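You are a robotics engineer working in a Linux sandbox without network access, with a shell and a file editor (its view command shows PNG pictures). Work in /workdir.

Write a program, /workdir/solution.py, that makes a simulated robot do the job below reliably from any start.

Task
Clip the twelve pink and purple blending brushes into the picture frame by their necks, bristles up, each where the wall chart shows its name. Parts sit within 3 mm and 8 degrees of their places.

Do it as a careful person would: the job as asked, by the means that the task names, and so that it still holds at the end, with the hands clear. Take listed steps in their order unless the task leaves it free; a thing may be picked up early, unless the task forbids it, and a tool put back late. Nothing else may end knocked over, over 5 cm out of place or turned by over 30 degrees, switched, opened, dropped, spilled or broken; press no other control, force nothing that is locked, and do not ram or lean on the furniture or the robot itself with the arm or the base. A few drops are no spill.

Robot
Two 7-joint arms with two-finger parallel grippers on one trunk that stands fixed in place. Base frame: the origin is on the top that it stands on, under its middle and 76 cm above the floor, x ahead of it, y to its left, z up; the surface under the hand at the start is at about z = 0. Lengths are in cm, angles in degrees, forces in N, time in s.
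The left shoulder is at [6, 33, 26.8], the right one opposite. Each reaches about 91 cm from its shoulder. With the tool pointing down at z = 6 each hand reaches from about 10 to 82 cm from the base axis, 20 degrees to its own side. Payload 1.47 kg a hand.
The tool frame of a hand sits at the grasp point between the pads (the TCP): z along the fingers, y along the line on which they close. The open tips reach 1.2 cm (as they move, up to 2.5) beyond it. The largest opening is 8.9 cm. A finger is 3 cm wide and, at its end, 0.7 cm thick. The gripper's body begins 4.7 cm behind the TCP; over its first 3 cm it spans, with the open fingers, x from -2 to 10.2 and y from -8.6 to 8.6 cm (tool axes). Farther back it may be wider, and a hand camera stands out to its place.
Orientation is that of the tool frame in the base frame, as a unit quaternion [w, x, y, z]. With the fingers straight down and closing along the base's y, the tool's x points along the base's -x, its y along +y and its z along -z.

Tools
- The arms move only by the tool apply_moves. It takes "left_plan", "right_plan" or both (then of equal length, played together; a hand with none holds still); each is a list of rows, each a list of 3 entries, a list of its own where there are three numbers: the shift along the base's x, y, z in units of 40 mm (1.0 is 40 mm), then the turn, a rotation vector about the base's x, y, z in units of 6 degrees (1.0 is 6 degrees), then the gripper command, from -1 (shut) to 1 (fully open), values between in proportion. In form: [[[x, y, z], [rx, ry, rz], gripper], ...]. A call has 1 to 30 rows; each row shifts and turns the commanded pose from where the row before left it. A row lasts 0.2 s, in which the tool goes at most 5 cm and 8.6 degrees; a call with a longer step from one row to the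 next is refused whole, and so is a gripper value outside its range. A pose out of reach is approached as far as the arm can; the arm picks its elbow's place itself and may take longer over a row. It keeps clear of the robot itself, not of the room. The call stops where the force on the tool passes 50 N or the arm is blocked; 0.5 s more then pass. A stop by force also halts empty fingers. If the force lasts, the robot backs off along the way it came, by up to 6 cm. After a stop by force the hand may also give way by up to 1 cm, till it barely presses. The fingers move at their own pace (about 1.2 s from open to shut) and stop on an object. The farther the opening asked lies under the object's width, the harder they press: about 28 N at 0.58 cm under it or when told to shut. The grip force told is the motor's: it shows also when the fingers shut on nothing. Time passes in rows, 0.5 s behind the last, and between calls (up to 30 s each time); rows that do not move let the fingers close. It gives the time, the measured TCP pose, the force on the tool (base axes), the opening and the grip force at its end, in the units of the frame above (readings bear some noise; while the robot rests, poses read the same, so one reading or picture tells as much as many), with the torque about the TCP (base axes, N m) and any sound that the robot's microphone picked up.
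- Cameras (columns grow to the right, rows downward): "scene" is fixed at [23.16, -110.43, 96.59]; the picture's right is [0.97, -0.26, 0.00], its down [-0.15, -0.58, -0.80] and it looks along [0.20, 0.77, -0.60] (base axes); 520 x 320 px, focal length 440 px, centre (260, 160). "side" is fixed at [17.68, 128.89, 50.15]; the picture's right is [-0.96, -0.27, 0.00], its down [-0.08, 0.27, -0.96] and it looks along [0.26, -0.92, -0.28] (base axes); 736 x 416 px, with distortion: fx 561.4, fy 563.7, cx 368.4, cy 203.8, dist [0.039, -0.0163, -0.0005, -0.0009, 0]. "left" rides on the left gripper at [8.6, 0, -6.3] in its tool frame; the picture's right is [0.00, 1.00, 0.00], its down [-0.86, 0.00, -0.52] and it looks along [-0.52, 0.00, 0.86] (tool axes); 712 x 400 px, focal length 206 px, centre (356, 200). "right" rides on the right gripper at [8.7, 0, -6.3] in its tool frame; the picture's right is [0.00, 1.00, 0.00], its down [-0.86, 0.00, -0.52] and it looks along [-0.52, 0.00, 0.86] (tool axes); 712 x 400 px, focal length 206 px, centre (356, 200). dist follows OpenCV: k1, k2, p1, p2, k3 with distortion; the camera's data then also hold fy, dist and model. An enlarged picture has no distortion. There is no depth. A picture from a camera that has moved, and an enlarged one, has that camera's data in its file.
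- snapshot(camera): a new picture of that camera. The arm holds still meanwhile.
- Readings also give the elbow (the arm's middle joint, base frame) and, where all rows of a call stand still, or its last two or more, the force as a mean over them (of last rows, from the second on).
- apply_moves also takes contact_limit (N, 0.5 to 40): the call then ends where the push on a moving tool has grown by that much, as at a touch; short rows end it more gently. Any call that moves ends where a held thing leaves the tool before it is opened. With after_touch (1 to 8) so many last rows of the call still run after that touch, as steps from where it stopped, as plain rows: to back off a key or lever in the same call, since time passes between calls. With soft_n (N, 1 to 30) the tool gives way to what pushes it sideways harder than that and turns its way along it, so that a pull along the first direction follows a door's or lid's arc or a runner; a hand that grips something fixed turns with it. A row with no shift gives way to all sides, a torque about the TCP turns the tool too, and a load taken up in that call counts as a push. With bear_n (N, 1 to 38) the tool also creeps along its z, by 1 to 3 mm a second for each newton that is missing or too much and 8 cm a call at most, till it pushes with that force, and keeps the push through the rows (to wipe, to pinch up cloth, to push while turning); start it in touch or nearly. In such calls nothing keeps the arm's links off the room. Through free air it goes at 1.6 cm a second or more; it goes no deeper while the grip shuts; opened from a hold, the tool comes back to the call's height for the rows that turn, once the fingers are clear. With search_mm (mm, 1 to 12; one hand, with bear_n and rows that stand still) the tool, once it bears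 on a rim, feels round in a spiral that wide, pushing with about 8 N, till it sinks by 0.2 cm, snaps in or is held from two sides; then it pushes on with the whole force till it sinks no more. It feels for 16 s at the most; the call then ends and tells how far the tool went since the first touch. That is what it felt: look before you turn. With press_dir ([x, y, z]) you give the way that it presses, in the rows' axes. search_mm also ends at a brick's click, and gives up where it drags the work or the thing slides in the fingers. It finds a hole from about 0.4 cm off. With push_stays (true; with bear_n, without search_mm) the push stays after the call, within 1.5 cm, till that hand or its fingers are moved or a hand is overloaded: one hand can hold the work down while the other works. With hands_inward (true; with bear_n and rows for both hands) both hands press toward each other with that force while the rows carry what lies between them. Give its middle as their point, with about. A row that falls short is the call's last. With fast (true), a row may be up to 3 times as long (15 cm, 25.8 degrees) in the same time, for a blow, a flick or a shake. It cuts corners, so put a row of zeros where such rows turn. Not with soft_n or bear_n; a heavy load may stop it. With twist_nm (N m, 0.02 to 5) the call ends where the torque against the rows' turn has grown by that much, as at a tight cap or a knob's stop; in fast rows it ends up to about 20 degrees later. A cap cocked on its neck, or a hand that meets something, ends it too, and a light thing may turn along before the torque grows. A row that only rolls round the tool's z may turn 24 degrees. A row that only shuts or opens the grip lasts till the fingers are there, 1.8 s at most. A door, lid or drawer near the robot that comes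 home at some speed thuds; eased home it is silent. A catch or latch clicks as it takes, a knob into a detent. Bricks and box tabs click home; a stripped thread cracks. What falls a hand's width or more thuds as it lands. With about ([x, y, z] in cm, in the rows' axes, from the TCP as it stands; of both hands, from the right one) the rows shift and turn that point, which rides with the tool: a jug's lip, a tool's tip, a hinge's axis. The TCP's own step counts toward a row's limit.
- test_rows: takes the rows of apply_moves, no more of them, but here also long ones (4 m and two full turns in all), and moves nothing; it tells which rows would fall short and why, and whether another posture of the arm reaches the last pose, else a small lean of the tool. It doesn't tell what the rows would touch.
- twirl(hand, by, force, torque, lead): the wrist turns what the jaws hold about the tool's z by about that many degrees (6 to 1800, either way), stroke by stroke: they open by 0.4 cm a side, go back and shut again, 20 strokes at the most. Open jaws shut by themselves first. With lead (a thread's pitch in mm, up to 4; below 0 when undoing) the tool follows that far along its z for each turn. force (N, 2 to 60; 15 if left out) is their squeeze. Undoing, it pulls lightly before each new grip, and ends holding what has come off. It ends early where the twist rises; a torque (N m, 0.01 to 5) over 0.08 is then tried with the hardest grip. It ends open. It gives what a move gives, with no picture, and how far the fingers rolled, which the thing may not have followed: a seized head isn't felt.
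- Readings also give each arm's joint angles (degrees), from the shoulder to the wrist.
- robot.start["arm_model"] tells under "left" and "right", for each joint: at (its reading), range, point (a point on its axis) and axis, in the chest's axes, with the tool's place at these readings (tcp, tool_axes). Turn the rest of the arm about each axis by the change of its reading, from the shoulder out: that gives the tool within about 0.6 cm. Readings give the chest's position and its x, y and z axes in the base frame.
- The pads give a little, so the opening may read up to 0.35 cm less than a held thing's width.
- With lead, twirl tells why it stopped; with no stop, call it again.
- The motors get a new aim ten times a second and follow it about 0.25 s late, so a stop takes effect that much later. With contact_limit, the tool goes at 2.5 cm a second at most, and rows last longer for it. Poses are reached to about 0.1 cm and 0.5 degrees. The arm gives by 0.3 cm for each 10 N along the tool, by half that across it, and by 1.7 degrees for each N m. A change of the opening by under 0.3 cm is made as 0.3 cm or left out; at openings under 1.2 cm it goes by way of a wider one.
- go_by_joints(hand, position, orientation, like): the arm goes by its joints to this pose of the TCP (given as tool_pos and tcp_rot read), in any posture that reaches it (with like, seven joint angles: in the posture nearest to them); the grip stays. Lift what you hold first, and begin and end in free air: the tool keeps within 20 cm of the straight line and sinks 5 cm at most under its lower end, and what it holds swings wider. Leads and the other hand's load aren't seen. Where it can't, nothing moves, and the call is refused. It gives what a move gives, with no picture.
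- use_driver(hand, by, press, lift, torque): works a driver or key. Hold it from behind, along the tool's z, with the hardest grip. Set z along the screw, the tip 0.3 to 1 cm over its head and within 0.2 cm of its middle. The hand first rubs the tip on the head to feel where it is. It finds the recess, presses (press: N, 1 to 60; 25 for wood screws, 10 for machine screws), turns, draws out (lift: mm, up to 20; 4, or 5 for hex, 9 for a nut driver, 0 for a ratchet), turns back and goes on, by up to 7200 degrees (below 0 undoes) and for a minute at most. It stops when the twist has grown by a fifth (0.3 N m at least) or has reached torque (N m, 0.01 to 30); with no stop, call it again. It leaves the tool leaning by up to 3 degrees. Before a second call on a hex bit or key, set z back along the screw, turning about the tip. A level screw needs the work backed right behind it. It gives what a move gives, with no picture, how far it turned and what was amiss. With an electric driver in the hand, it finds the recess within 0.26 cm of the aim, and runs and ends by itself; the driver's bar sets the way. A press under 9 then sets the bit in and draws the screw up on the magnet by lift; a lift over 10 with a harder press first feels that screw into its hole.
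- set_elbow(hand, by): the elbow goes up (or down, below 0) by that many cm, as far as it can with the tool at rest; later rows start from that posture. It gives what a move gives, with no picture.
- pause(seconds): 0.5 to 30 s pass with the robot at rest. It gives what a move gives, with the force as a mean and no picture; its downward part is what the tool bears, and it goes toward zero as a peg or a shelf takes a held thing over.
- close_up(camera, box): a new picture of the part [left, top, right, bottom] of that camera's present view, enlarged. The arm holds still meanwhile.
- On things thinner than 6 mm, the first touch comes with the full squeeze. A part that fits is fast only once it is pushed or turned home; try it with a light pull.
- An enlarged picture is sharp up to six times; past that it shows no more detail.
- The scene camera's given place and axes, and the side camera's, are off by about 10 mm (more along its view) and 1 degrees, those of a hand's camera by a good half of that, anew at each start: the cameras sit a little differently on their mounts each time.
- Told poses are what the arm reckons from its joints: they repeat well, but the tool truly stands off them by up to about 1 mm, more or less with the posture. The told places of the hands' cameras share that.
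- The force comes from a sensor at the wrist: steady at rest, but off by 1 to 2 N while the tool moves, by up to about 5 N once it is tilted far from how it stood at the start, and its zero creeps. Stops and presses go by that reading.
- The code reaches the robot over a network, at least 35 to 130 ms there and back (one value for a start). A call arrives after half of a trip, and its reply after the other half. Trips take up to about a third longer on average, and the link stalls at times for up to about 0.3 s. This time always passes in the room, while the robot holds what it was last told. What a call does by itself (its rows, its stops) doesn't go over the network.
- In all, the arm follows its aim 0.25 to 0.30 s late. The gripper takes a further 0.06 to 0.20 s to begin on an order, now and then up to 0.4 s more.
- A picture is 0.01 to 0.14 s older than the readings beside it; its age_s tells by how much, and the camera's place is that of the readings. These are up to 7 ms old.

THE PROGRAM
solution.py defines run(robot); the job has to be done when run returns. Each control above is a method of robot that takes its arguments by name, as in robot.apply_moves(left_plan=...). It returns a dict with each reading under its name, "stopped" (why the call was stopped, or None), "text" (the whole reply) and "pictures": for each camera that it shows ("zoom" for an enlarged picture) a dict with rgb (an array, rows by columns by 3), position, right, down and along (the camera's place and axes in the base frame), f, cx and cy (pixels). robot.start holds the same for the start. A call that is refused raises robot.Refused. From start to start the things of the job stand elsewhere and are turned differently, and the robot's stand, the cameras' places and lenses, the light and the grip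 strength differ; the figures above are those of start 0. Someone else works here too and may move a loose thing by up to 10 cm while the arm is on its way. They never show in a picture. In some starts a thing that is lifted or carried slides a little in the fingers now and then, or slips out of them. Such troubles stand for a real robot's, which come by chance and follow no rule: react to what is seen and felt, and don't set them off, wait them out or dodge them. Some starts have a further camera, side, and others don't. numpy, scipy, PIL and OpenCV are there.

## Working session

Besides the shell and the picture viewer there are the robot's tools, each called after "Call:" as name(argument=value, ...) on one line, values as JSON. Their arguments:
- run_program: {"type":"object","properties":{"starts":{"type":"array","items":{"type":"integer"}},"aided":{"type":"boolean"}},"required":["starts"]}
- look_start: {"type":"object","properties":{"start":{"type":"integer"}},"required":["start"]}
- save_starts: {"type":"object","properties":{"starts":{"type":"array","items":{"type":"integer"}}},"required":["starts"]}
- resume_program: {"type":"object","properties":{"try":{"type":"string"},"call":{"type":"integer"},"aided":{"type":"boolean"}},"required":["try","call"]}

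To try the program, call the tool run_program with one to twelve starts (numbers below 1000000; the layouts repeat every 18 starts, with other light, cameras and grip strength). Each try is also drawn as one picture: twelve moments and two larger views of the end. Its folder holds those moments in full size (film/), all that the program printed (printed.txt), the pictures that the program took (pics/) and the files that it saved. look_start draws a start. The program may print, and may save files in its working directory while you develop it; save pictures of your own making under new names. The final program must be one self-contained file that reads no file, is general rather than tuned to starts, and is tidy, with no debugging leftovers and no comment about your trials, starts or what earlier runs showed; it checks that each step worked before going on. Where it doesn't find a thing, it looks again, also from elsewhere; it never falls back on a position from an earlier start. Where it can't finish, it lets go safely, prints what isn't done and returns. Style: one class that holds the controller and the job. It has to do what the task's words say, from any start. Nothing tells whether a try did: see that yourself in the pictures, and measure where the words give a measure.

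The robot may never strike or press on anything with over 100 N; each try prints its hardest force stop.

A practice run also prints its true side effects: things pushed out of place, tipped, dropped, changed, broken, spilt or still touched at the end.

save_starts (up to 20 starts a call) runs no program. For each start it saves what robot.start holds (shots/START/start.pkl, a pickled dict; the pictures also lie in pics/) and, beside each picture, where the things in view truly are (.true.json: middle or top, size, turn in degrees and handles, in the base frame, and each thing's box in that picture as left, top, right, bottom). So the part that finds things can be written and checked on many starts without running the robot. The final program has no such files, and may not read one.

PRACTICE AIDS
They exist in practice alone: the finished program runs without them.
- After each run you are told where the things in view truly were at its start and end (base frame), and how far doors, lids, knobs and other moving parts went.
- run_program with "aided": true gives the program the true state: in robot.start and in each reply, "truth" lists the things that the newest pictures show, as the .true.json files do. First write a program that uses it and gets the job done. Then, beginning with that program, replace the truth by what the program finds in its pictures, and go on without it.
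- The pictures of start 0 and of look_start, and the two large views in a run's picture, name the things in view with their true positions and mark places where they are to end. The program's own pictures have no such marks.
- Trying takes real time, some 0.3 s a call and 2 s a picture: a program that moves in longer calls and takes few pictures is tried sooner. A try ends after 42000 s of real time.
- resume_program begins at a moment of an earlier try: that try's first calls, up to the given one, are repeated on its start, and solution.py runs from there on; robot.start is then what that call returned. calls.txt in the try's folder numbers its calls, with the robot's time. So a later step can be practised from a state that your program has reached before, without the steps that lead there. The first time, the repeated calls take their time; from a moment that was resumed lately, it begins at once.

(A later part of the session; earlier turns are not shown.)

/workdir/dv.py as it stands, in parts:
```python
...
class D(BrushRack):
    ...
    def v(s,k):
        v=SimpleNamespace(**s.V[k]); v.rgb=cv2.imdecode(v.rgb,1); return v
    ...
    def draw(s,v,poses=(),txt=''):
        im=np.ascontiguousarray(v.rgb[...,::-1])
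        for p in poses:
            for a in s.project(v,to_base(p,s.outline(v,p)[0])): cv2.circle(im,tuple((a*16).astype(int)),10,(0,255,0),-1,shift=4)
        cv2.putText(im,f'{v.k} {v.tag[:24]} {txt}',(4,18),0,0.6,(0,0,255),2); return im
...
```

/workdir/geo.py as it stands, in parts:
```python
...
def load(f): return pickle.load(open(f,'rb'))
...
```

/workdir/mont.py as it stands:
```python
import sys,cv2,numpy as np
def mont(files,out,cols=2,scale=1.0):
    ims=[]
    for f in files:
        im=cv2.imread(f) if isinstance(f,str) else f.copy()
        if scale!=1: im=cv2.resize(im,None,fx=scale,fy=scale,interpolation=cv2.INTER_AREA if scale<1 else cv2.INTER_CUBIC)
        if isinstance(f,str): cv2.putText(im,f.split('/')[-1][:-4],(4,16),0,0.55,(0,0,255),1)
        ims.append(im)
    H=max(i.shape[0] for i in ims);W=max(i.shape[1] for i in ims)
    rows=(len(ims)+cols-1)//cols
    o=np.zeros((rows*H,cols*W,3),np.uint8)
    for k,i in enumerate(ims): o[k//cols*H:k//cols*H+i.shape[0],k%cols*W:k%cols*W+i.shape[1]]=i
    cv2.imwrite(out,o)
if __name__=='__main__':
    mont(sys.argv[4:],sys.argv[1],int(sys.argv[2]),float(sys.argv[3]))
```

```bash
cd /workdir; cat src/dev_tail.py src/trace.txt build.py dv.py; ls runs runs/016_start20; head -c 1500 runs/016_start20/calls.txt
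```

```text
import pickle, time, traceback, sys, os
np.set_printoptions(suppress=True, precision=2, linewidth=220)
LOG = open('log.txt', 'w')
def log(*a):
    print(*a, file=LOG, flush=True)

class Dev(BrushRack):
    def __init__(s, robot):
        super().__init__(robot); s.views = []; s.true = None; s.n = 0
    def call(s, name, **kw):
        s.n += 1
        r = super().call(name, **kw)
        if r.get('truth') is not None: s.true = r['truth']
        if r['stopped'] and 'contact_limit' not in kw or r['stopped'] and 'touch' not in str(r['stopped']) and 'contact' not in str(r['stopped']): log('   STOP', s.now['clock'], name, str(r['stopped'])[:260])
        if name == 'go_by_joints': log('   BY JOINTS', kw['hand'], np.round(kw['position'], 1), np.round(s.now[kw['hand'] + '_joint angles']))
        for k in r:
            if 'sound' in k and r[k]: log('   SOUND', s.now['clock'], r[k])
        return r
    def view_of(s, hand, picture):
        v = super().view_of(hand, picture)
        f = sys._getframe(2); v.tag = f.f_code.co_name + '<' + f.f_back.f_code.co_name
        v.hand = hand; v.truth = s.true; v.clock = s.now['clock']; v.k = len(s.views); v.joints = s.now[hand + '_joint angles']
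        v.carried = None if s.carried is None else {k: np.copy(x) for k, x in vars(s.carried).items() if isinstance(x, np.ndarray)}
        v.frame = s.frame
        s.views.append(v); return v
    def tb(s):
        return np.array([(*t['centre'], t['yaw'], t['tilt']) for t in s.true or [] if t['name'] == 'blending brush']).reshape(-1, 5)
    def dump(s):
        out = []
        for v in s.views:
            d = dict(vars(v)); d['edges'] = None; d['rgb'] = cv2.imencode('.png', v.rgb)[1]; out.append(d)
        plain = lambda L: [vars(b) for b in L]
        pickle.dump(dict(views=out, mount=s.mount, cells=plain([c for c in s.cells if c]), frame=s.frame, clips=s.clips, free=s.free,
                         brushes=plain(s.brushes)), open('dev.pkl', 'wb'))

    def check_hold(s, hand):
        r = super().check_hold(hand)
        log('      held', s.carried.held, 'op', s.now[hand + '_opening'], 'F', s.now[hand + '_force'], 'tool', s.pose(hand), 'note', getattr(s, 'note', None), 'q', np.round(s.now[hand + '_joint angles'])); s.note = None
        s.err(compose(s.pose(hand), s.carried.held)); return r
    def err(s, pose, tag=''):
        t = s.tb()
        if len(t):
            c = to_base(pose, [0, 0, 1.2]); k = np.linalg.norm(t[:, :3] - c, axis=1).argmin()
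            log('      true', tag, t[k], 'seen-true', np.r_[c - t[k, :3], wrap(pose[3] - t[k, 3])])
    def take(s, hand, brush):
        r = super().take(hand, brush); s.err(brush.pose, 'take'); log(f"{s.now['clock']:.0f}s v{len(s.views)-1} take", hand, r, brush.pose, getattr(brush, 'grasp', None), 'op', s.now[hand + '_opening']); return r
    def clip_in(s, hand, index):
        r = super().clip_in(hand, index); log(f"{s.now['clock']:.0f}s v{len(s.views)-1} clip_in", hand, index, r)
        if index in s.clipped: s.err(s.clipped[index].pose, f'CLIPPED q {s.clipped[index].quality:.2f}')
        return r

def traced(name):
    f = getattr(BrushRack, name)
    def g(s, *a, **k):
        def short(x):
            if isinstance(x, SimpleNamespace): return f'v{x.k}' if hasattr(x, 'k') else 'B' + str(getattr(x, 'pose', ''))
            if isinstance(x, (list, tuple)): return '[' + ','.join(short(y) for y in x[:7]) + ']'
            if isinstance(x, np.ndarray) and x.size > 20: return 'A'
            if isinstance(x, (float, np.floating)): return f'{x:.2f}'
            return str(x)
        s.depth = getattr(s, 'depth', 0) + 1
        try: r = getattr(super(Dev, s), name)(*a, **k)
        finally: s.depth -= 1
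        log(' ' * s.depth + f"{s.now['clock']:.0f}s v{len(s.views) - 1} {name}({', '.join(short(x) for x in a)}) -> {short(r)}")
        return r
    setattr(Dev, name, g)
for n in TRACE: traced(n)

def run(robot):
    d = Dev(robot); t = time.time()
    try:
        d.run()
    except Exception:
        traceback.print_exc(file=sys.stdout); log(traceback.format_exc())
    finally:
        log('mount', d.mount, 'frame', d.frame)
        if d.clips: log('clips', to_base(d.frame, np.c_[d.clips, np.zeros(len(d.clips))])[:, :2].ravel())
        for b in d.brushes: log('loose', b.pose, round(b.quality, 2), None if b.reading is None else (int(b.reading.argmax()), np.sort(b.reading)[-2:]))
        print('real', round(time.time() - t), 'clock', d.now['clock'], 'views', len(d.views), 'calls', d.n)
        d.dump()
read_chart solve_mount frame_in look_around choose_grasp lay_down fill hold_frame
import sys,glob
src=''.join(open(f).read() for f in sorted(glob.glob('/workdir/src/[1-9]_*.py')))
if 'final' in sys.argv:
    src+='\n\ndef run(robot):\n    BrushRack(robot).run()\n'
else:
    src+='\nTRACE='+repr(open('/workdir/src/trace.txt').read().split())+open('/workdir/src/dev_tail.py').read()
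    for a in sys.argv[1:]:
        if a.endswith('.py'): src+='\n'+open(a).read()
open('/workdir/solution.py','w').write(src); compile(src,'s','exec'); print(src.count('\n'),'lines')
import re
defined=set(re.findall(r'def (\w+)\(',src))|set(re.findall(r'\b(?:self|s)\.(\w+)(?:, self\.\w+)* = ',src))|set(re.findall(r', self\.(\w+) = ',src))
print('missing:',set(re.findall(r'self\.(\w+)',src))-defined)
import symtable,builtins
top=symtable.symtable(src,'s','exec'); names={x.get_name() for x in top.get_symbols() if x.is_assigned() or x.is_imported()}|set(dir(builtins))
def walk(t):
    for x in t.get_symbols():
        if x.is_global() and x.is_referenced() and x.get_name() not in names: print('undefined',x.get_name(),t.get_name())
    for c in t.get_children(): walk(c)
walk(top)
import pickle,sys,time,glob,os,numpy as np,cv2
sys.path.insert(0,'/workdir')
from mont import mont
np.set_printoptions(suppress=True,precision=2,linewidth=200)
exec(compile(''.join(open(f).read() for f in sorted(glob.glob('/workdir/src/[1-9]_*.py'))),'src','exec'))
class D(BrushRack):
    def __init__(s,run):
        super().__init__(SimpleNamespace(start={}))
        P=pickle.load(open(f'/workdir/runs/{run}/dev.pkl','rb')); s.run_name=run
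        s.mount,s.frame,s.clips,s.free=P['mount'],P['frame'],P['clips'],P['free']
        s.cells=[SimpleNamespace(**c) for c in P['cells']]; s.brushes=[SimpleNamespace(**c) for c in P['brushes']]; s.V=P['views']
    def v(s,k):
        v=SimpleNamespace(**s.V[k]); v.rgb=cv2.imdecode(v.rgb,1); return v
    def tagged(s,t): return [s.v(k) for k,v in enumerate(s.V) if t in v['tag']]
    def truth(s,v): return np.array([(*t['centre'],t['yaw'],t['tilt']) for t in v.truth or [] if t['name']=='blending brush']).reshape(-1,5)
    def draw(s,v,poses=(),txt=''):
        im=np.ascontiguousarray(v.rgb[...,::-1])
        for p in poses:
            for a in s.project(v,to_base(p,s.outline(v,p)[0])): cv2.circle(im,tuple((a*16).astype(int)),10,(0,255,0),-1,shift=4)
        cv2.putText(im,f'{v.k} {v.tag[:24]} {txt}',(4,18),0,0.6,(0,0,255),2); return im
if __name__=='__main__':
    s=D(sys.argv[1]); ims=[]
    for a in sys.argv[4:]:
        if a[0].isdigit():
            r=[int(x) for x in a.split('-')]; ims+=[s.draw(s.v(k)) for k in range(r[0],min(r[-1]+1,len(s.V)))]
        else: ims+=[s.draw(v) for v in s.tagged(a)]
    mont(ims,'/workdir/tmp/m.png',int(sys.argv[2]),float(sys.argv[3]))
runs:
002_start1
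003_start0
004_start0
005_start0
006_start0
007_start0
008_start0
009_start0
009_start11
009_start8
010_start0
011_start0
012_start18
012_start19
012_start29
013_start36
014_start20
014_start23
014_start37
014_start47
015_start20
016_start20

runs/016_start20:
calls.txt
dev.pkl
film
film.png
log.txt
pics
printed.txt
solution.py
1 0.1 s test_rows
2 6.3 s apply_moves
3 6.3 s test_rows
4 9.3 s apply_moves
5 9.6 s snapshot
6 9.7 s close_up
7 9.9 s test_rows
8 16.5 s apply_moves
9 18.6 s apply_moves
10 18.7 s snapshot
11 18.8 s test_rows
12 20.6 s apply_moves
13 20.6 s snapshot
14 20.7 s test_rows
15 22.5 s apply_moves
16 22.6 s snapshot
17 22.7 s test_rows
18 25.8 s apply_moves
19 25.9 s snapshot
20 26.0 s test_rows
21 29.4 s apply_moves
22 29.4 s snapshot
23 29.5 s test_rows
24 34.5 s apply_moves
25 34.5 s snapshot
26 35.7 s test_rows
27 38.3 s apply_moves
28 38.3 s snapshot
29 38.4 s test_rows
30 40.2 s apply_moves
31 40.3 s snapshot
32 40.4 s test_rows
33 42.2 s apply_moves
34 42.4 s snapshot
35 42.4 s test_rows
36 45.2 s apply_moves
37 45.3 s snapshot
38 45.4 s test_rows
39 48.7 s apply_moves
40 48.8 s snapshot
41 48.9 s test_rows
42 53.9 s apply_moves
43 54.0 s snapshot
44 55.0 s test_rows
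45 57.6 s apply_moves
46 57.6 s test_rows
47 61.8 s apply_moves
48 61.9 s snapshot
49 62.6 s test_rows
50 66.0 s apply_moves
51 66.1 s test_rows
52 70.0 s apply_moves
53 70.1 s close_up
54 70.3 s test_rows
55 71.7 s apply_moves
56 71.8 s close_up
57 71.9 s test_rows
58 73.7 s apply_moves
59 73.8 s close_up
60 73.9 s test_rows
61 76.5 s apply_moves
62 76.5 s snapshot
63 77.6 s close_up
64 77.7 s close_up
65 77.8 s close_up
66 77.9 s close_up
67 78.0 s test_rows
68 80.2 s apply_moves
69 80.3 s snapshot
70 81.1 s close_up
71 81.2 s test_rows
72 83.4 s apply_moves
73 83.4 s snapshot
74 84.7 s close_up
75 84.9 s close
```

View /workdir/start0/pics/000_scene.png

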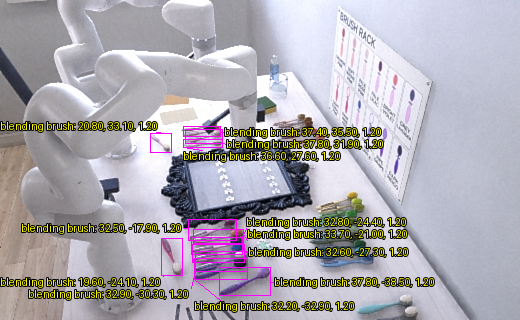

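```bash
cd /workdir; cat runs/016_start20/log.txt | cut -c1-230 | head -150
```

```text
9s v1 read_chart() -> None
34s v7 solve_mount([v2,v3,v4,v5,v6,v7]) -> [ 0.09 -0.33  0.56  0.11  0.31  0.25]
54s v13 solve_mount([v8,v9,v10,v11,v12,v13]) -> [ 0.01  0.11 -0.36  0.23  0.05 -0.09]
62s v14 frame_in(A) -> [45.1  4.   0.9  0.   0.   0. ]
76s v22 look_around([36. 30.], 28) -> v18
80s v24 look_around([20. 30.], 28) -> v23
83s v32 look_around([ 36. -30.], 28) -> v25
88s v34 look_around([ 20. -30.], 28) -> v33
 92s v35 look_around([37.58 35.46], 22) -> v35
 92s v35 choose_grasp(left, B[37.62 35.44  0.   -0.9  -0.    0.  ]) -> [-3.50,180,0]
      true take [37.4 35.4  1.2  0.   0. ] seen-true [ 0.19  0.    0.   -0.68]
101s v36 take left True [37.59 35.4   0.   -0.68  0.   -0.  ] (-3.5, 180, 0) op 1.88
   STOP 110.0 apply_moves stopped in row 10 (right hand): the force on the tool changed by as much as was asked; the commanded pose now lies on the row's line, as far along as the tool got
 111s v36 hold_frame(right, -4.00) -> True
      held [  -3.33    0.01   -2.56 -179.63   -0.68   -0.06] op 1.88 F [0.4, 0.1, 0.1] tool [  49.28   12.43    6.54 -180.      0.23    0.23] note None q [ 136.  -51. -103.  122.  -60.   61.   66.]
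      true  [52.6 12.5  5.   1.   0. ] seen-true [ 0.   -0.09  0.19 -0.63]
   STOP 119.1 apply_moves stopped in row 17 (left hand): the force on the tool changed by as much as was asked; the commanded pose now lies on the row's line, as far along as the tool got
      held [  -3.33    0.05   -2.55 -179.78   -1.14   -0.08] op 1.88 F [0.2, -0.2, 0.9] tool [ 49.46  12.53   3.58 179.43  -0.46   0.12] note 0.06777805437441975 q [ 139.  -54. -108.  121.  -63.   59.   66.]
      true  [52.8 12.5  2.1  0.   0. ] seen-true [-0.04 -0.06  0.1  -0.35]
      held [ -3.32   0.11  -2.53 179.92  -1.56   0.06] op 1.88 F [-0.4, -1.9, 0.4] tool [  49.54   14.37    3.61 -180.     -1.15   -0.23] note None q [ 136.  -53. -107.  122.  -62.   60.   64.]
      true  [52.8 14.4  2.1  0.   0. ] seen-true [ 0.   -0.14  0.11 -0.09]
126s v41 clip_in left 0 True
      true CLIPPED q 0.40 [52.8 14.4  2.1  0.   0. ] seen-true [ 0.11 -0.12  0.   -0.89]
126s v41 fill(0) -> True
 128s v42 look_around([37.98 31.76], 22) -> v42
 128s v42 choose_grasp(left, B[37.94 31.84 -0.    8.83 -0.   -0.  ]) -> [-3.00,180,0]
      true take [37.8 31.8  1.2  8.   0. ] seen-true [-0.03 -0.13 -0.   -1.51]
137s v43 take left True [37.77 31.67 -0.    6.49 -0.   -0.  ] (-3.0, 180, 0) op 1.93
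 138s v43 hold_frame(right, -4.00) -> True
      held [  -3.1    -0.03   -2.14 -178.66   -3.02   -0.41] op 1.93 F [0.4, -0.4, -0.2] tool [  49.74    8.22    6.52 -179.77    0.34   -0.11] note None q [ 145.  -52. -106.  116.  -59.   62.   68.]
      true  [52.7  8.4  5.   2.   0. ] seen-true [ 0.08 -0.12  0.6  -0.44]
141s v44 clip_in left 1 False
      held [  -3.09   -0.02   -2.15 -178.66   -3.16   -0.37] op 1.93 F [0.1, -0.2, 0.0] tool [ 51.04  26.     6.29 178.74  -3.21  -0.19] note None q [ 117.  -53. -101.  123.  -59.   65.   48.]
      true  [53.8 26.1  4.6  0.   4. ] seen-true [ 0.2  -0.14  0.57  0.07]
   STOP 148.8 apply_moves stopped in row 14 (left hand): the force on the tool changed by as much as was asked; the commanded pose now lies on the row's line, as far along as the tool got
 151s v45 lay_down(left) -> True
 153s v46 look_around([53.95 25.95], 22) -> v46
 153s v46 choose_grasp(left, B[54.06 25.95  0.    0.89 -0.   -0.  ]) -> [-3.50,180,0]
      true take [53.8 26.   1.2 -1.   0. ] seen-true [-0.14 -0.07 -0.    1.19]
162s v47 take left True [53.66 25.93 -0.    0.19 -0.   -0.  ] (-3.5, 180, 0) op 1.88
 163s v47 hold_frame(right, -4.00) -> True
      held [ -3.49   0.11  -2.65 179.04  -0.52  -0.49] op 1.88 F [0.3, 0.0, 0.0] tool [  49.33    8.23    6.54 -179.77   -0.34   -0.23] note None q [ 145.  -51. -107.  117.  -58.   61.   68.]
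      true  [52.9  8.2  5.  -1.   0. ] seen-true [-0.1  -0.05  0.07  0.27]
   STOP 170.5 apply_moves stopped in row 17 (left hand): the force on the tool changed by as much as was asked; the commanded pose now lies on the row's line, as far along as the tool got
      held [ -3.79   0.14  -2.05 178.95  -4.29  -0.87] op 1.85 F [0.0, 0.2, 0.9] tool [  49.26    8.39    3.62 -178.74   -0.45   -0.58] note 0.031086854629156502 q [ 148.  -52. -111.  117.  -61.   59.   70.]
      true  [52.9  8.5  2.1  0.   1. ] seen-true [ 0.06 -0.14  0.64  0.17]
      held [ -3.4    0.18  -2.53 178.55  -4.54  -2.15] op 1.85 F [-0.9, -5.5, 0.8] tool [  48.92    9.82    3.78 -179.86   -7.11   -0.47] note None q [ 146.  -55. -110.  114.  -55.   65.   63.]
      true  [52.3  9.7  2.3 -1.   3. ] seen-true [-0.27  0.01 -0.26 -0.34]
178s v52 clip_in left 1 True
      true CLIPPED q 0.35 [52.3  9.6  2.1 -2.   0. ] seen-true [ 0.18 -0.07  0.    1.07]
178s v52 fill(1) -> True
 180s v53 look_around([37.06 27.29], 22) -> v53
 180s v53 choose_grasp(left, B[36.97 27.33 -0.   -9.23 -0.    0.  ]) -> [-3.50,180,0]
      true take [37.7 32.7  1.2 -9.   1. ] seen-true [-0.73 -5.37 -0.   -0.23]
184s v54 take left False [36.97 27.33 -0.   -9.23 -0.    0.  ] None op 2.8
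 186s v56 look_around([36.97 27.33], 22) -> v55
 188s v57 look_around([38.25 33.75], 22) -> v57
 188s v57 choose_grasp(left, B[38.18 33.71 -0.   -9.13 -0.    0.  ]) -> [-3.50,180,0]
      true take [37.9 33.7  1.2 -8.   0. ] seen-true [ 0.11 -0.03 -0.   -1.02]
197s v58 take left True [38.01 33.67 -0.   -9.02 -0.   -0.  ] (-3.5, 180, 0) op 1.88
 198s v58 hold_frame(right, -4.00) -> True
      held [  -3.47    0.05   -2.37 -179.76   -1.22   -0.02] op 1.88 F [0.4, -0.2, -0.4] tool [ 49.38   3.81   6.66 180.     0.    -0.11] note None q [ 152.  -56. -106.  111.  -61.   66.   72.]
      true  [52.8  3.9  5.2  1.   0. ] seen-true [ 0.02 -0.13  0.29 -0.76]
   STOP 205.6 apply_moves stopped in row 12 (left hand): the force on the tool changed by as much as was asked; the commanded pose now lies on the row's line, as far along as the tool got
      held [  -3.51    0.05   -2.37 -179.87   -1.73   -0.06] op 1.88 F [0.0, 0.4, 0.6] tool [ 49.49   3.86   3.97 179.77  -2.18   0.  ] note 0.46345429752457035 q [ 154.  -59. -109.  109.  -62.   65.   71.]
      true  [52.8  3.9  2.4  0.   2. ] seen-true [ 0.12 -0.1   0.27 -0.1 ]
206s v61 clip_in left 2 False
      held [  -3.49    0.06   -2.38 -179.83   -1.78   -0.03] op 1.88 F [0.2, -0.2, -0.2] tool [ 50.57  26.09   6.46 179.89  -1.6   -0.11] note None q [115. -54. -99. 126. -62.  65.  51.]
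      true  [53.9 26.1  4.9  0.   2. ] seen-true [ 0.09 -0.07  0.28  0.05]
   STOP 213.6 apply_moves stopped in row 15 (left hand): the force on the tool changed by as much as was asked; the commanded pose now lies on the row's line, as far along as the tool got
 216s v62 lay_down(left) -> True
 218s v63 look_around([54.03 25.97], 22) -> v63
 218s v63 choose_grasp(left, B[54.1  25.99 -0.   -0.09 -0.    0.  ]) -> [-3.50,180,0]
      true take [53.9 26.1  1.2 -1.   0. ] seen-true [ 0.03 -0.17 -0.    1.23]
226s v64 take left True [53.93 25.93 -0.    0.23 -0.    0.  ] (-3.5, 180, 0) op 1.93
 228s v64 hold_frame(right, -4.00) -> True
      held [ -3.45   0.14  -2.71 179.16   0.41  -0.05] op 1.93 F [0.0, -0.7, -0.2] tool [ 49.34   3.82   6.52 179.77  -0.11   0.  ] note None q [ 153.  -54. -108.  111.  -59.   64.   71.]
      true  [52.8  3.8  5.  -1.   0. ] seen-true [-0.01 -0.13  0.01 -0.07]
   STOP 234.9 apply_moves stopped in row 16 (left hand): the force on the tool changed by as much as was asked; the commanded pose now lies on the row's line, as far along as the tool got
      held [ -3.72   0.18  -2.18 178.95  -3.44   0.24] op 1.93 F [0.3, -0.4, 0.6] tool [  49.39    3.96    3.65 -179.08    0.34   -0.11] note 0.05936874179705365 q [ 154.  -56. -110.  112.  -63.   62.   74.]
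      true  [52.9  4.   2.1  0.   0. ] seen-true [ 0.15 -0.16  0.59 -0.15]
      held [ -3.67   0.13  -2.   178.9   -6.86   0.93] op 1.88 F [-0.6, -5.0, -0.7] tool [  49.14    5.45    3.65 -179.45   -5.27    0.43] note None q [ 152.  -59. -109.  110.  -58.   65.   69.]
      true  [52.4  5.4  2.2  0.   3. ] seen-true [ 0.18 -0.07  0.32 -0.48]
242s v69 clip_in left 2 True
      true CLIPPED q 0.49 [52.4  5.4  2.1  0.   0. ] seen-true [ 0.17 -0.13  0.    0.2 ]
242s v69 fill(2) -> True
 245s v70 look_around([21.21 36.31], 22) -> v70
 245s v70 choose_grasp(left, B[ 21.2   36.34   0.   -42.36   0.    -0.  ]) -> [5.62,180,0]
      true take [ 21.1  36.4   1.2 -42.    0. ] seen-true [ 0.01 -0.06  0.   -0.1 ]
256s v71 take left True [ 21.11  36.34   0.   -42.1    0.    -0.  ] (5.62, 180, 0) op 2.27
      held [  5.63   0.02  -2.65 179.85   0.74   0.07] op 2.27 F [-0.1, 0.0, -0.4] tool [ 18.78  45.17   6.58 120.16  -0.41  -0.03] note None q [  4. -97. -73. 179. -74.  97. -56.]
      true  [ 15.9  50.1   5.1 -60.    0. ] seen-true [ 0.03 -0.08  0.07  0.01]
   STOP 263.5 apply_moves stopped in row 15 (left hand): the force on the tool changed by as much as was asked; the commanded pose now lies on the row's line, as far along as the tool got
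 266s v72 lay_down(left) -> True
 271s v73 look_around([16.03 50.02], 22) -> v73
 271s v73 choose_grasp(left, B[ 16.13  49.91  -0.   -60.14  -0.     0.  ]) -> [-3.50,180,0]
      true take [ 16.   50.1   1.2 -60.    0. ] seen-true [-0.01 -0.12  0.   -0.19]
282s v74 take left True [ 15.99  49.98   0.   -60.19   0.    -0.  ] (-3.5, 180, 0) op 1.88
   STOP 289.3 apply_moves stopped in row 10 (right hand): the force on the tool changed by as much as was asked; the commanded pose now lies on the row's line, as far along as the tool got
 291s v74 hold_frame(right, 4.00) -> True
      held [  -3.38    0.02   -2.68 -179.41    1.88    1.29] op 1.88 F [0.0, 0.1, 0.1] tool [  33.83   11.47    6.58 -180.     -0.34   -0.23] note None q [122. -50. -86. 147. -62.  59.  82.]
      true  [37.2 11.5  5.1  1.   0. ] seen-true [ 0.04 -0.07 -0.02 -0.4 ]
   STOP 299.0 apply_moves stopped in row 15 (left hand): the force on the tool changed by as much as was asked; the commanded pose now lies on the row's line, as far along as the tool got
      held [  -3.38    0.04   -2.7  -179.62    1.33    1.29] op 1.88 F [0.0, -0.1, 0.2] tool [ 34.03  11.58   3.67 179.55   0.92   1.49] note 0.04575988624155114 q [124. -49. -94. 148. -69.  53.  85.]
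      true  [37.4 11.6  2.2  0.   2. ] seen-true [ 0.06 -0.15  0.02 -0.1 ]
      held [ -3.42   0.07  -2.68 179.73   1.82   1.3 ] op 1.88 F [0.7, -5.5, 1.5] tool [ 33.97  13.16   3.64 178.86   0.81   1.25] note None q [120. -49. -92. 150. -69.  53.  82.]
      true  [37.4 13.1  2.2 -1.   1. ] seen-true [ 0.05 -0.14  0.01 -0.45]
306s v79 clip_in left 6 True
      true CLIPPED q 0.56 [37.4 13.   2.1 -1.   0. ] seen-true [ 0.02 -0.07  0.   -0.66]
306s v79 fill(6) -> True
 312s v80 look_around([ 32.56 -17.86], 22) -> v80
 312s v80 choose_grasp(right, B[ 32.6  -17.82   0.     8.85  -0.    -0.  ]) -> [1.00,180,0]
      true take [ 32.5 -18.1   1.2  10.    0. ] seen-true [ 0.21  0.2   0.   -1.42]
322s v81 take right True [ 32.71 -17.9    0.     8.58   0.    -0.  ] (1.0, 180, 0) op 1.0
      held [   1.11    0.05   -2.64 -179.22    0.09   -0.18] op 1.0 F [0.2, -0.3, -0.2] tool [ 50.89 -22.49   6.67 150.09   0.3   -0.67] note None q [ 47.  16. -34. 130.  15.  37.  32.]
      true  [ 49.8 -21.9   5.2 -29.    0. ] seen-true [ 0.12 -0.07  0.03 -0.13]
   STOP 329.9 apply_moves stopped in row 15 (right hand): the force on the tool changed by as much as was asked; the commanded pose now lies on the row's line, as far along as the tool got
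 332s v82 lay_down(right) -> True
 335s v83 look_around([ 49.96 -21.98], 22) -> v83
 335s v83 choose_grasp(right, B[ 50.09 -21.9    0.   -29.71  -0.     0.  ]) -> [-3.50,180,0]
      true take [ 49.9 -22.    1.2 -29.    0. ] seen-true [ 0.11 -0.08 -0.   -2.39]
344s v84 take right True [ 50.01 -22.08  -0.   -31.39  -0.     0.  ] (-3.5, 180, 0) op 1.95
   STOP 352.2 apply_moves stopped in row 10 (left hand): the force on the tool changed by as much as was asked; the commanded pose now lies on the row's line, as far along as the tool got
 354s v84 hold_frame(left, -4.00) -> True
      held [  -3.54   -0.02   -2.67 -179.27    0.33   -0.01] op 1.88 F [0.4, -0.6, -0.3] tool [ 49.27  -1.04   6.58 180.     0.    -0.23] note None q [ 51.  26. -16. 112.  10.  43.  29.]
      true  [52.6 -1.   5.1  1.   4. ] seen-true [ 0.22 -0.02  0.01 -0.27]
   STOP 360.2 apply_moves stopped in row 13 (right hand): the force on the tool changed by as much as was asked; the commanded pose now lies on the row's line, as far along as the tool got
      held [  -3.63    0.02   -2.18 -179.7    -3.08   -0.84] op 1.88 F [0.4, -0.4, -0.1] tool [ 49.26  -1.08   4.18 179.43   0.92   0.22] note 0.6247346984627549 q [ 51.  28. -16. 113.  10.  39.  30.]
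      true  [52.7 -1.1  2.8  0.   4. ] seen-true [ 0.14 -0.02  0.45 -0.26]
360s v87 clip_in right 3 False
      held [  -3.58    0.01   -2.18 -179.58   -2.56   -1.08] op 1.88 F [0.2, -0.6, -0.6] tool [ 46.97 -20.3    6.37 149.4   -3.14  -1.04] note None q [ 42.  10. -25. 136.  12.  37.  38.]
      true  [ 49.8 -21.9   4.7 -30.    5. ] seen-true [ 0.17 -0.13  0.5  -0.23]
   STOP 367.6 apply_moves stopped in row 11 (right hand): the force on the tool changed by as much as was asked; the commanded pose now lies on the row's line, as far along as the tool got
      held [  -3.57    0.02   -2.24 -179.48   -3.34   -1.28] op 1.88 F [0.2, -0.1, -0.3] tool [ 52.13 -29.52   6.34 -90.22  -2.92  -0.97] note None q [ 20.  15. -15. 128.   2.  38. -86.]
      true  [ 52.  -26.2   4.7  90.    5. ] seen-true [0.12 0.12 0.42 0.24]
   STOP 376.3 apply_moves stopped in row 13 (right hand): the force on the tool changed by as much as was asked; the commanded pose now lies on the row's line, as far along as the tool got
      held [  -3.52    0.08   -2.26 -179.44   -3.71   -1.28] op 1.88 F [0.3, -0.6, -0.6] tool [ 51.94 -33.38   6.49 -90.28  -3.81  -1.37] note None q [ 20.  15. -19. 129.   2.  39. -90.]
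      true  [ 51.8 -30.1   5.   90.    4. ] seen-true [0.18 0.09 0.2  0.19]
   STOP 382.4 apply_moves stopped in row 15 (right hand): the force on the tool changed by as much as was asked; the commanded pose now lies on the row's line, as far along as the tool got
 385s v90 lay_down(right) -> True
 389s v91 look_around([ 52.06 -29.97], 22) -> v91
 389s v91 choose_grasp(right, B[ 52.06 -30.13   0.    89.43  -0.    -0.  ]) -> [-3.50,180,0]
      true take [ 52.  -30.1   1.2  90.    0. ] seen-true [ 0.06  0.08  0.   -0.75]
400s v92 take right True [ 52.06 -30.02   0.    89.25   0.     0.  ] (-3.5, 180, 0) op 1.85
 401s v92 hold_frame(left, -4.00) -> True
      held [  -3.64    0.03   -2.38 -179.74   -3.62   -0.35] op 1.85 F [0.0, -0.9, -0.3] tool [  49.25   -1.01    6.61 -179.77   -0.      0.11] note None q [ 54.  26. -19. 112.  12.  44.  28.]
      true  [52.7 -1.   5.1  1.   0. ] seen-true [ 0.12 -0.02  0.33 -0.51]
   STOP 407.7 apply_moves stopped in row 9 (right hand): the force on the tool changed by as much as was asked; the commanded pose now lies on the row's line, as far along as the tool got
      held [  -3.64    0.     -2.36 -179.65   -3.69   -0.31] op 1.85 F [0.4, -0.6, 0.2] tool [ 49.37  -1.04   4.65 179.78  -3.67  -0.34] note 1.1001492995631823 q [ 51.  30. -17. 109.  15.  46.  25.]
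      true  [52.7 -1.1  2.9  0.   3. ] seen-true [0.15 0.06 0.36 0.11]
```

```bash
cd /workdir; python dv.py 016_start20 2 1.0 36-41
```

```text
(no output)
```

View /workdir/tmp/m.png

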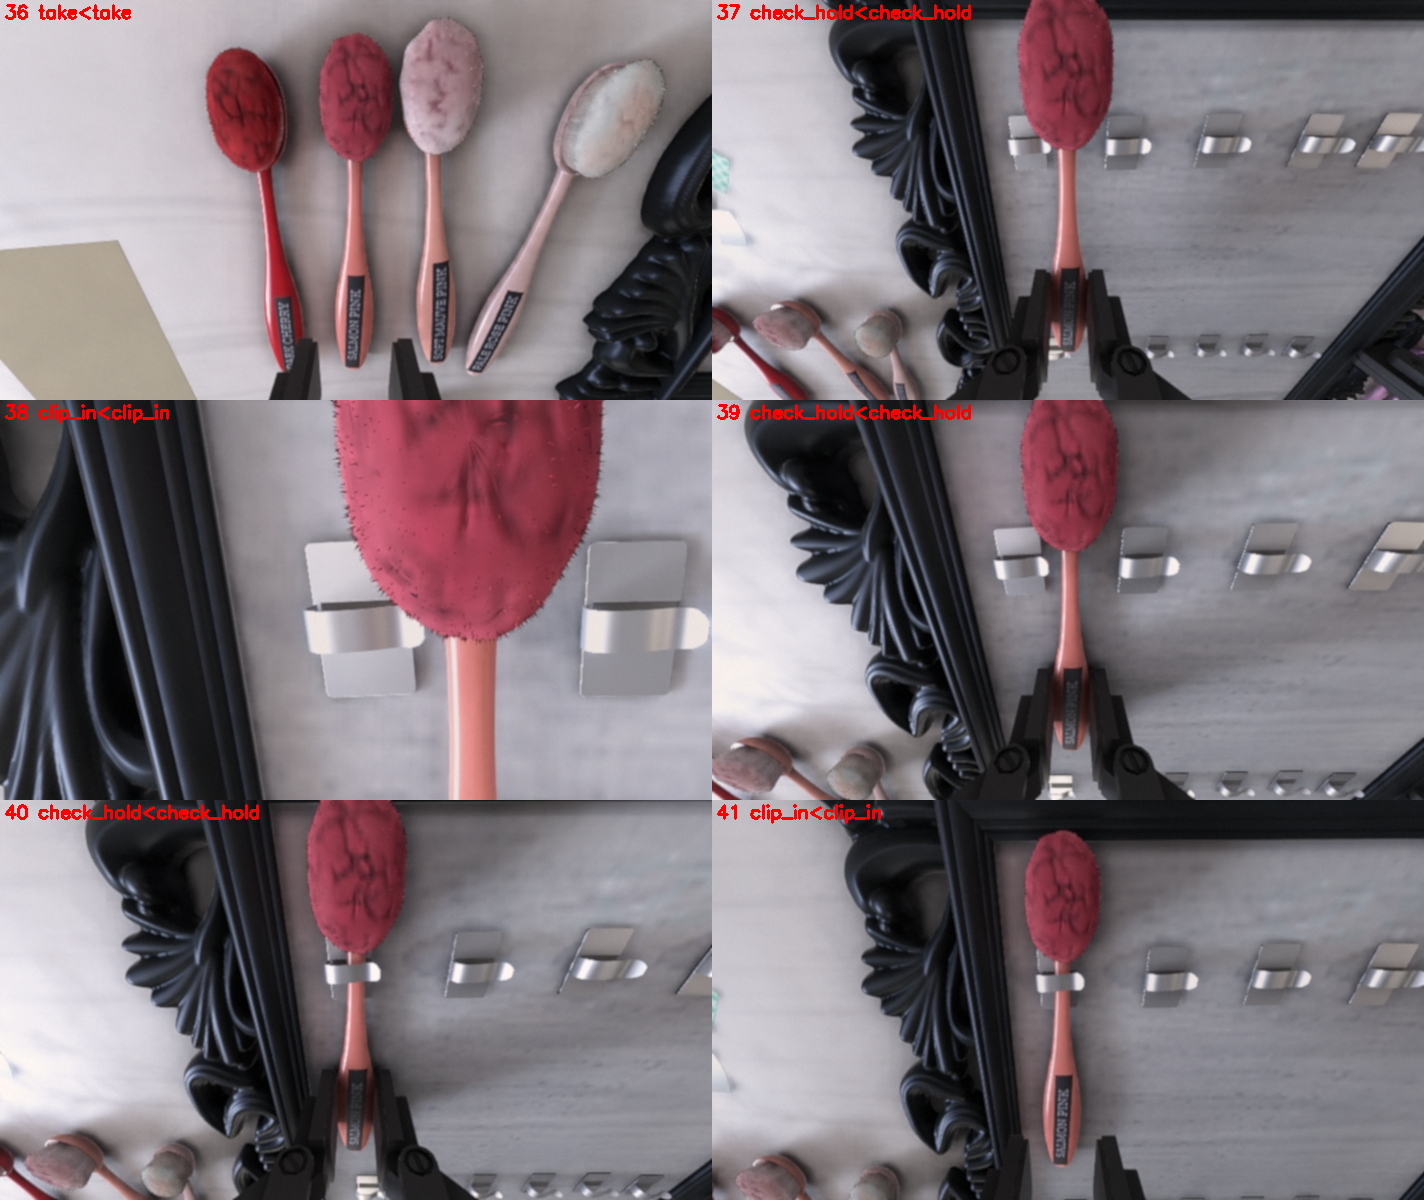

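```bash
cd /workdir; ls start0/pics shots/0 shots/0/pics 2>/dev/null; python - <<'E'
import json,glob
for f in sorted(glob.glob('shots/0/**/*.true.json',recursive=True))[:4]:
    d=json.load(open(f)); print(f, type(d), len(d))
    L=d if isinstance(d,list) else d.get('things',d)
    seen=set()
    for t in L:
        if t['name'] not in seen or 'clip' in t['name']: print('  ',{k:v for k,v in t.items()})
        seen.add(t['name'])
E
cat runs/016_start20/printed.txt | cut -c1-1500
```

```text
shots/0:
pics
start.pkl

shots/0/pics:
000_left.json
000_left.png
000_left.true.json
000_right.json
000_right.png
000_right.true.json
000_scene.json
000_scene.png
000_scene.true.json
000_side.json
000_side.png
000_side.true.json

start0/pics:
000_left.json
000_left.png
000_right.json
000_right.png
000_scene.json
000_scene.png
000_side.json
000_side.png
shots/0/pics/000_left.true.json <class 'dict'> 2
   {'name': 'blending brush', 'centre': [37.4, 35.5, 1.2], 'size': [14.9, 2.4, 2.4], 'yaw': -1.0, 'tilt': 0, 'foot_top_z': [0.0, 2.4], 'box': [424, 63, 455, 171]}
   {'name': 'sixth lower clip tongue', 'centre': [40.4, -5.7, 1.6], 'moves': 'turns', 'axis': [-1.0, 0.02, 0.0], 'pivot': [40.4, -5.1, 1.1], 'now': -0.0, 'shut_open': [0.0, 28.0], 'box': [164, 141, 181, 145]}
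   {'name': 'first lower clip tongue', 'centre': [40.4, 13.4, 1.6], 'moves': 'turns', 'axis': [-1.0, 0.01, 0.0], 'pivot': [40.4, 14.0, 1.1], 'now': -0.0, 'shut_open': [0.0, 28.0], 'box': [287, 140, 300, 146]}
   {'name': 'fifth lower clip tongue', 'centre': [40.7, -2.1, 1.6], 'moves': 'turns', 'axis': [-1.0, -0.03, 0.0], 'pivot': [40.7, -1.5, 1.1], 'now': -0.0, 'shut_open': [0.0, 28.0], 'box': [188, 142, 204, 147]}
   {'name': 'loose clip tongue', 'centre': [45.7, -25.5, 0.7], 'moves': 'turns', 'axis': [0.86, 0.51, 0.0], 'pivot': [46.0, -26.0, 0.2], 'now': -0.0, 'shut_open': [0.0, 28.0], 'box': [75, 168, 84, 175]}
shots/0/pics/000_right.true.json <class 'dict'> 2
   {'name': 'blending brush', 'centre': [37.4, 35.5, 1.2], 'size': [14.9, 2.4, 2.4], 'yaw': -1.0, 'tilt': 0, 'foot_top_z': [0.0, 2.4], 'box': [678, 89, 712, 144]}
   {'name': 'sixth lower clip tongue', 'centre': [40.4, -5.7, 1.6], 'moves': 'turns', 'axis': [-1.0, 0.02, 0.0], 'pivot': [40.4, -5.1, 1.1], 'now': -0.0, 'shut_open': [0.0, 28.0], 'box': [409, 109, 422, 114]}
   {'name': 'first lower clip tongue', 'centre': [40.4, 13.4, 1.6], 'moves': 'turns', 'axis': [-1.0, 0.01, 0.0], 'pivot': [40.4, 14.0, 1.1], 'now': -0.0, 'shut_open': [0.0, 28.0], 'box': [544, 109, 558, 114]}
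   {'name': 'fifth lower clip tongue', 'centre': [40.7, -2.1, 1.6], 'moves': 'turns', 'axis': [-1.0, -0.03, 0.0], 'pivot': [40.7, -1.5, 1.1], 'now': -0.0, 'shut_open': [0.0, 28.0], 'box': [434, 111, 447, 116]}
   {'name': 'loose clip tongue', 'centre': [45.7, -25.5, 0.7], 'moves': 'turns', 'axis': [0.86, 0.51, 0.0], 'pivot': [46.0, -26.0, 0.2], 'now': -0.0, 'shut_open': [0.0, 28.0], 'box': [283, 142, 293, 150]}
shots/0/pics/000_scene.true.json <class 'dict'> 2
   {'name': 'blending brush', 'centre': [37.4, 35.5, 1.2], 'size': [14.9, 2.4, 2.4], 'yaw': -1.0, 'tilt': 0, 'foot_top_z': [0.0, 2.4], 'box': [183, 126, 220, 136]}
   {'name': 'sixth lower clip tongue', 'centre': [40.4, -5.7, 1.6], 'moves': 'turns', 'axis': [-1.0, 0.02, 0.0], 'pivot': [40.4, -5.1, 1.1], 'now': -0.0, 'shut_open': [0.0, 28.0]}
   {'name': 'first lower clip tongue', 'centre': [40.4, 13.4, 1.6], 'moves': 'turns', 'axis': [-1.0, 0.01, 0.0], 'pivot': [40.4, 14.0, 1.1], 'now': -0.0, 'shut_open': [0.0, 28.0]}
   {'name': 'fifth lower clip tongue', 'centre': [40.7, -2.1, 1.6], 'moves': 'turns', 'axis': [-1.0, -0.03, 0.0], 'pivot': [40.7, -1.5, 1.1], 'now': -0.0, 'shut_open': [0.0, 28.0]}
   {'name': 'loose clip tongue', 'centre': [45.7, -25.5, 0.7], 'moves': 'turns', 'axis': [0.86, 0.51, 0.0], 'pivot': [46.0, -26.0, 0.2], 'now': -0.0, 'shut_open': [0.0, 28.0]}
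shots/0/pics/000_side.true.json <class 'dict'> 2
   {'name': 'blending brush', 'centre': [37.4, 35.5, 1.2], 'size': [14.9, 2.4, 2.4], 'yaw': -1.0, 'tilt': 0, 'foot_top_z': [0.0, 2.4], 'box': [363, 306, 441, 330]}
   {'name': 'sixth lower clip tongue', 'centre': [40.4, -5.7, 1.6], 'moves': 'turns', 'axis': [-1.0, 0.02, 0.0], 'pivot': [40.4, -5.1, 1.1], 'now': -0.0, 'shut_open': [0.0, 28.0]}
   {'name': 'first lower clip tongue', 'centre': [40.4, 13.4, 1.6], 'moves': 'turns', 'axis': [-1.0, 0.01, 0.0], 'pivot': [40.4, 14.0, 1.1], 'now': -0.0, 'shut_open': [0.0, 28.0]}
   {'name': 'fifth lower clip tongue', 'centre': [40.7, -2.1, 1.6], 'moves': 'turns', 'axis': [-1.0, -0.03, 0.0], 'pivot': [40.7, -1.5, 1.1], 'now': -0.0, 'shut_open': [0.0, 28.0]}
   {'name': 'loose clip tongue', 'centre': [45.7, -25.5, 0.7], 'moves': 'turns', 'axis': [0.86, 0.51, 0.0], 'pivot': [46.0, -26.0, 0.2], 'now': -0.0, 'shut_open': [0.0, 28.0]}
not done 3
not done 5
not done 9
real 5023 clock 1477.0 views 290 calls 902
```

View /workdir/runs/016_start20/film.png

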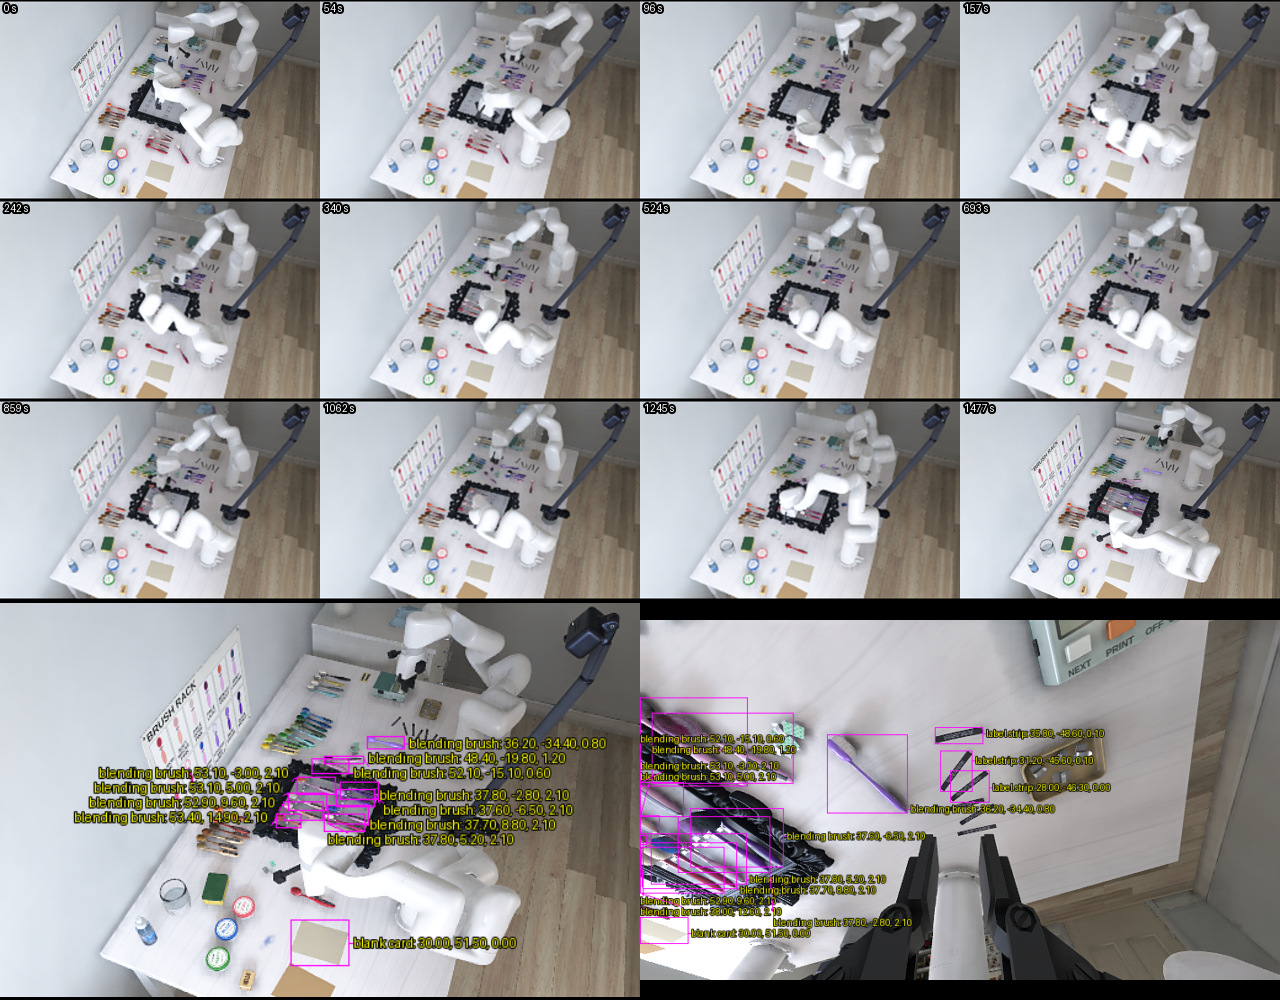

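```bash
cd /workdir; for d in runs/014_* runs/012_* runs/009_*; do echo $d $(stat -c '%y' $d/solution.py | cut -c12-19) $(stat -c '%y' $d/calls.txt | cut -c12-19) $(ls -tr $d/pics | head -1 | xargs -I{} stat -c '%y' $d/pics/{} | cut -c12-19) $(grep real $d/printed.txt); done; grep -n -B4 -A3 "left the tool" runs/016_start20/log.txt | cut -c1-200; grep SOUND runs/016_start20/log.txt | head -20
```

```text
runs/014_start20 21:04:21 00:00:00 print('real', round(time.time() - t), 'clock', d.now['clock'], 'views', len(d.views), 'calls', d.n)
runs/014_start23 21:04:21 00:00:00 print('real', round(time.time() - t), 'clock', d.now['clock'], 'views', len(d.views), 'calls', d.n)
runs/014_start37 21:04:21 00:00:00 print('real', round(time.time() - t), 'clock', d.now['clock'], 'views', len(d.views), 'calls', d.n)
runs/014_start47 21:04:21 00:00:00 print('real', round(time.time() - t), 'clock', d.now['clock'], 'views', len(d.views), 'calls', d.n)
runs/012_start18 20:36:12 00:00:00 00:00:00
runs/012_start19 20:36:12 00:00:00 00:00:00
runs/012_start29 20:36:12 00:00:00 00:00:00
runs/009_start0 20:25:02 00:00:00 00:00:00
runs/009_start11 20:25:00 00:00:00 00:00:00
runs/009_start8 20:25:02 00:00:00 00:00:00
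334- 824s v165 choose_grasp(right, B[ 52.15 -36.09  -0.   -90.59  -0.    -0.  ]) -> [-3.50,180,0]
335-      true take [ 52.  -35.9   1.2 -90.    0. ] seen-true [ 0.08 -0.23 -0.   -0.34]
336-834s v166 take right True [ 52.08 -36.13  -0.   -90.34  -0.    -0.  ] (-3.5, 180, 0) op 1.88
337- 836s v166 hold_frame(left, -4.00) -> True
338:   STOP 837.4 apply_moves stopped in row 6 (right hand): the held thing left the tool; the commanded pose is now the measured one
339-837s v166 clip_in right 4 False
340- 842s v168 look_around([ 52.98 -24.53], 30) -> v167
341- 845s v169 look_around([ 51.61 -27.9 ], 22) -> v169
--
433- 1051s v206 choose_grasp(right, B[ 52.01 -35.81  -0.    90.3   -0.     0.  ]) -> [-3.50,180,0]
434-      true take [ 51.9 -36.    1.2  90.    0. ] seen-true [ 0.13  0.12 -0.    0.26]
435-1062s v207 take right True [ 52.03 -35.88  -0.    90.26  -0.     0.  ] (-3.5, 180, 0) op 1.88
436- 1063s v207 hold_frame(left, -4.00) -> True
437:   STOP 1067.1 apply_moves stopped in row 16 (right hand): the held thing left the tool; the commanded pose is now the measured one
438-1067s v207 clip_in right 5 False
439- 1071s v210 look_around([52.73 -8.39], 30) -> v208
440- 1082s v211 look_around([56.  0.], 30) -> v211
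--
507- 1272s v247 look_around([ 32.99 -30.29], 22) -> v247
508- 1272s v247 choose_grasp(right, B[ 33.07 -30.46  -0.     4.59  -0.    -0.  ]) -> [1.00,180,0]
509-      true take [ 32.9 -30.3   1.2   4.    0. ] seen-true [ 0.21 -0.15 -0.    0.63]
510-1281s v248 take right True [ 33.11 -30.45  -0.     4.63  -0.     0.  ] (1.0, 180, 0) op 1.0
511:   STOP 1283.7 apply_moves stopped in row 6 (right hand): the held thing left the tool; the commanded pose is now the measured one
512- 1284s v248 lay_down(right) -> False
513- 1287s v250 look_around([ 43.02 -39.46], 30) -> v249
514- 1290s v251 look_around([ 40. -44.], 30) -> v251stat: cannot statx 'runs/014_start20/calls.txt': No such file or directory
stat: cannot statx 'runs/014_start23/calls.txt': No such file or directory
stat: cannot statx 'runs/014_start37/calls.txt': No such file or directory
stat: cannot statx 'runs/014_start47/calls.txt': No such file or directory
```

```bash
cd /workdir; python - <<'E'
from dv import *
s=D('016_start20')
ks=[v['k'] for v in s.V if v['tag'].startswith('clip_in<clip_in') ]
print([(k,s.V[k]['hand'],round(s.V[k]['f'])) for k in ks])
ims=[s.draw(s.v(k)) for k in [49,66,76,86,94,]+[k for k in ks if k>100 and s.V[k]['f']>700][:7]]
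mont(ims,'tmp/m.png',3,0.66)
E
```

```text
[(38, 'left', 694), (41, 'left', 304), (49, 'left', 694), (52, 'left', 309), (60, 'left', 700), (66, 'left', 694), (69, 'left', 306), (76, 'left', 688), (79, 'left', 300), (86, 'right', 640), (94, 'right', 640), (101, 'right', 650), (111, 'right', 640), (122, 'right', 650), (128, 'right', 640), (134, 'right', 650), (140, 'right', 636), (146, 'right', 636), (152, 'right', 640), (158, 'right', 645), (172, 'right', 677), (175, 'right', 296), (179, 'right', 586), (185, 'right', 586), (191, 'right', 582), (197, 'right', 586), (203, 'right', 590), (232, 'right', 636), (235, 'right', 295), (243, 'right', 636), (246, 'right', 293), (270, 'right', 636), (273, 'right', 298), (280, 'right', 603), (286, 'right', 612), (289, 'right', 297)]
```

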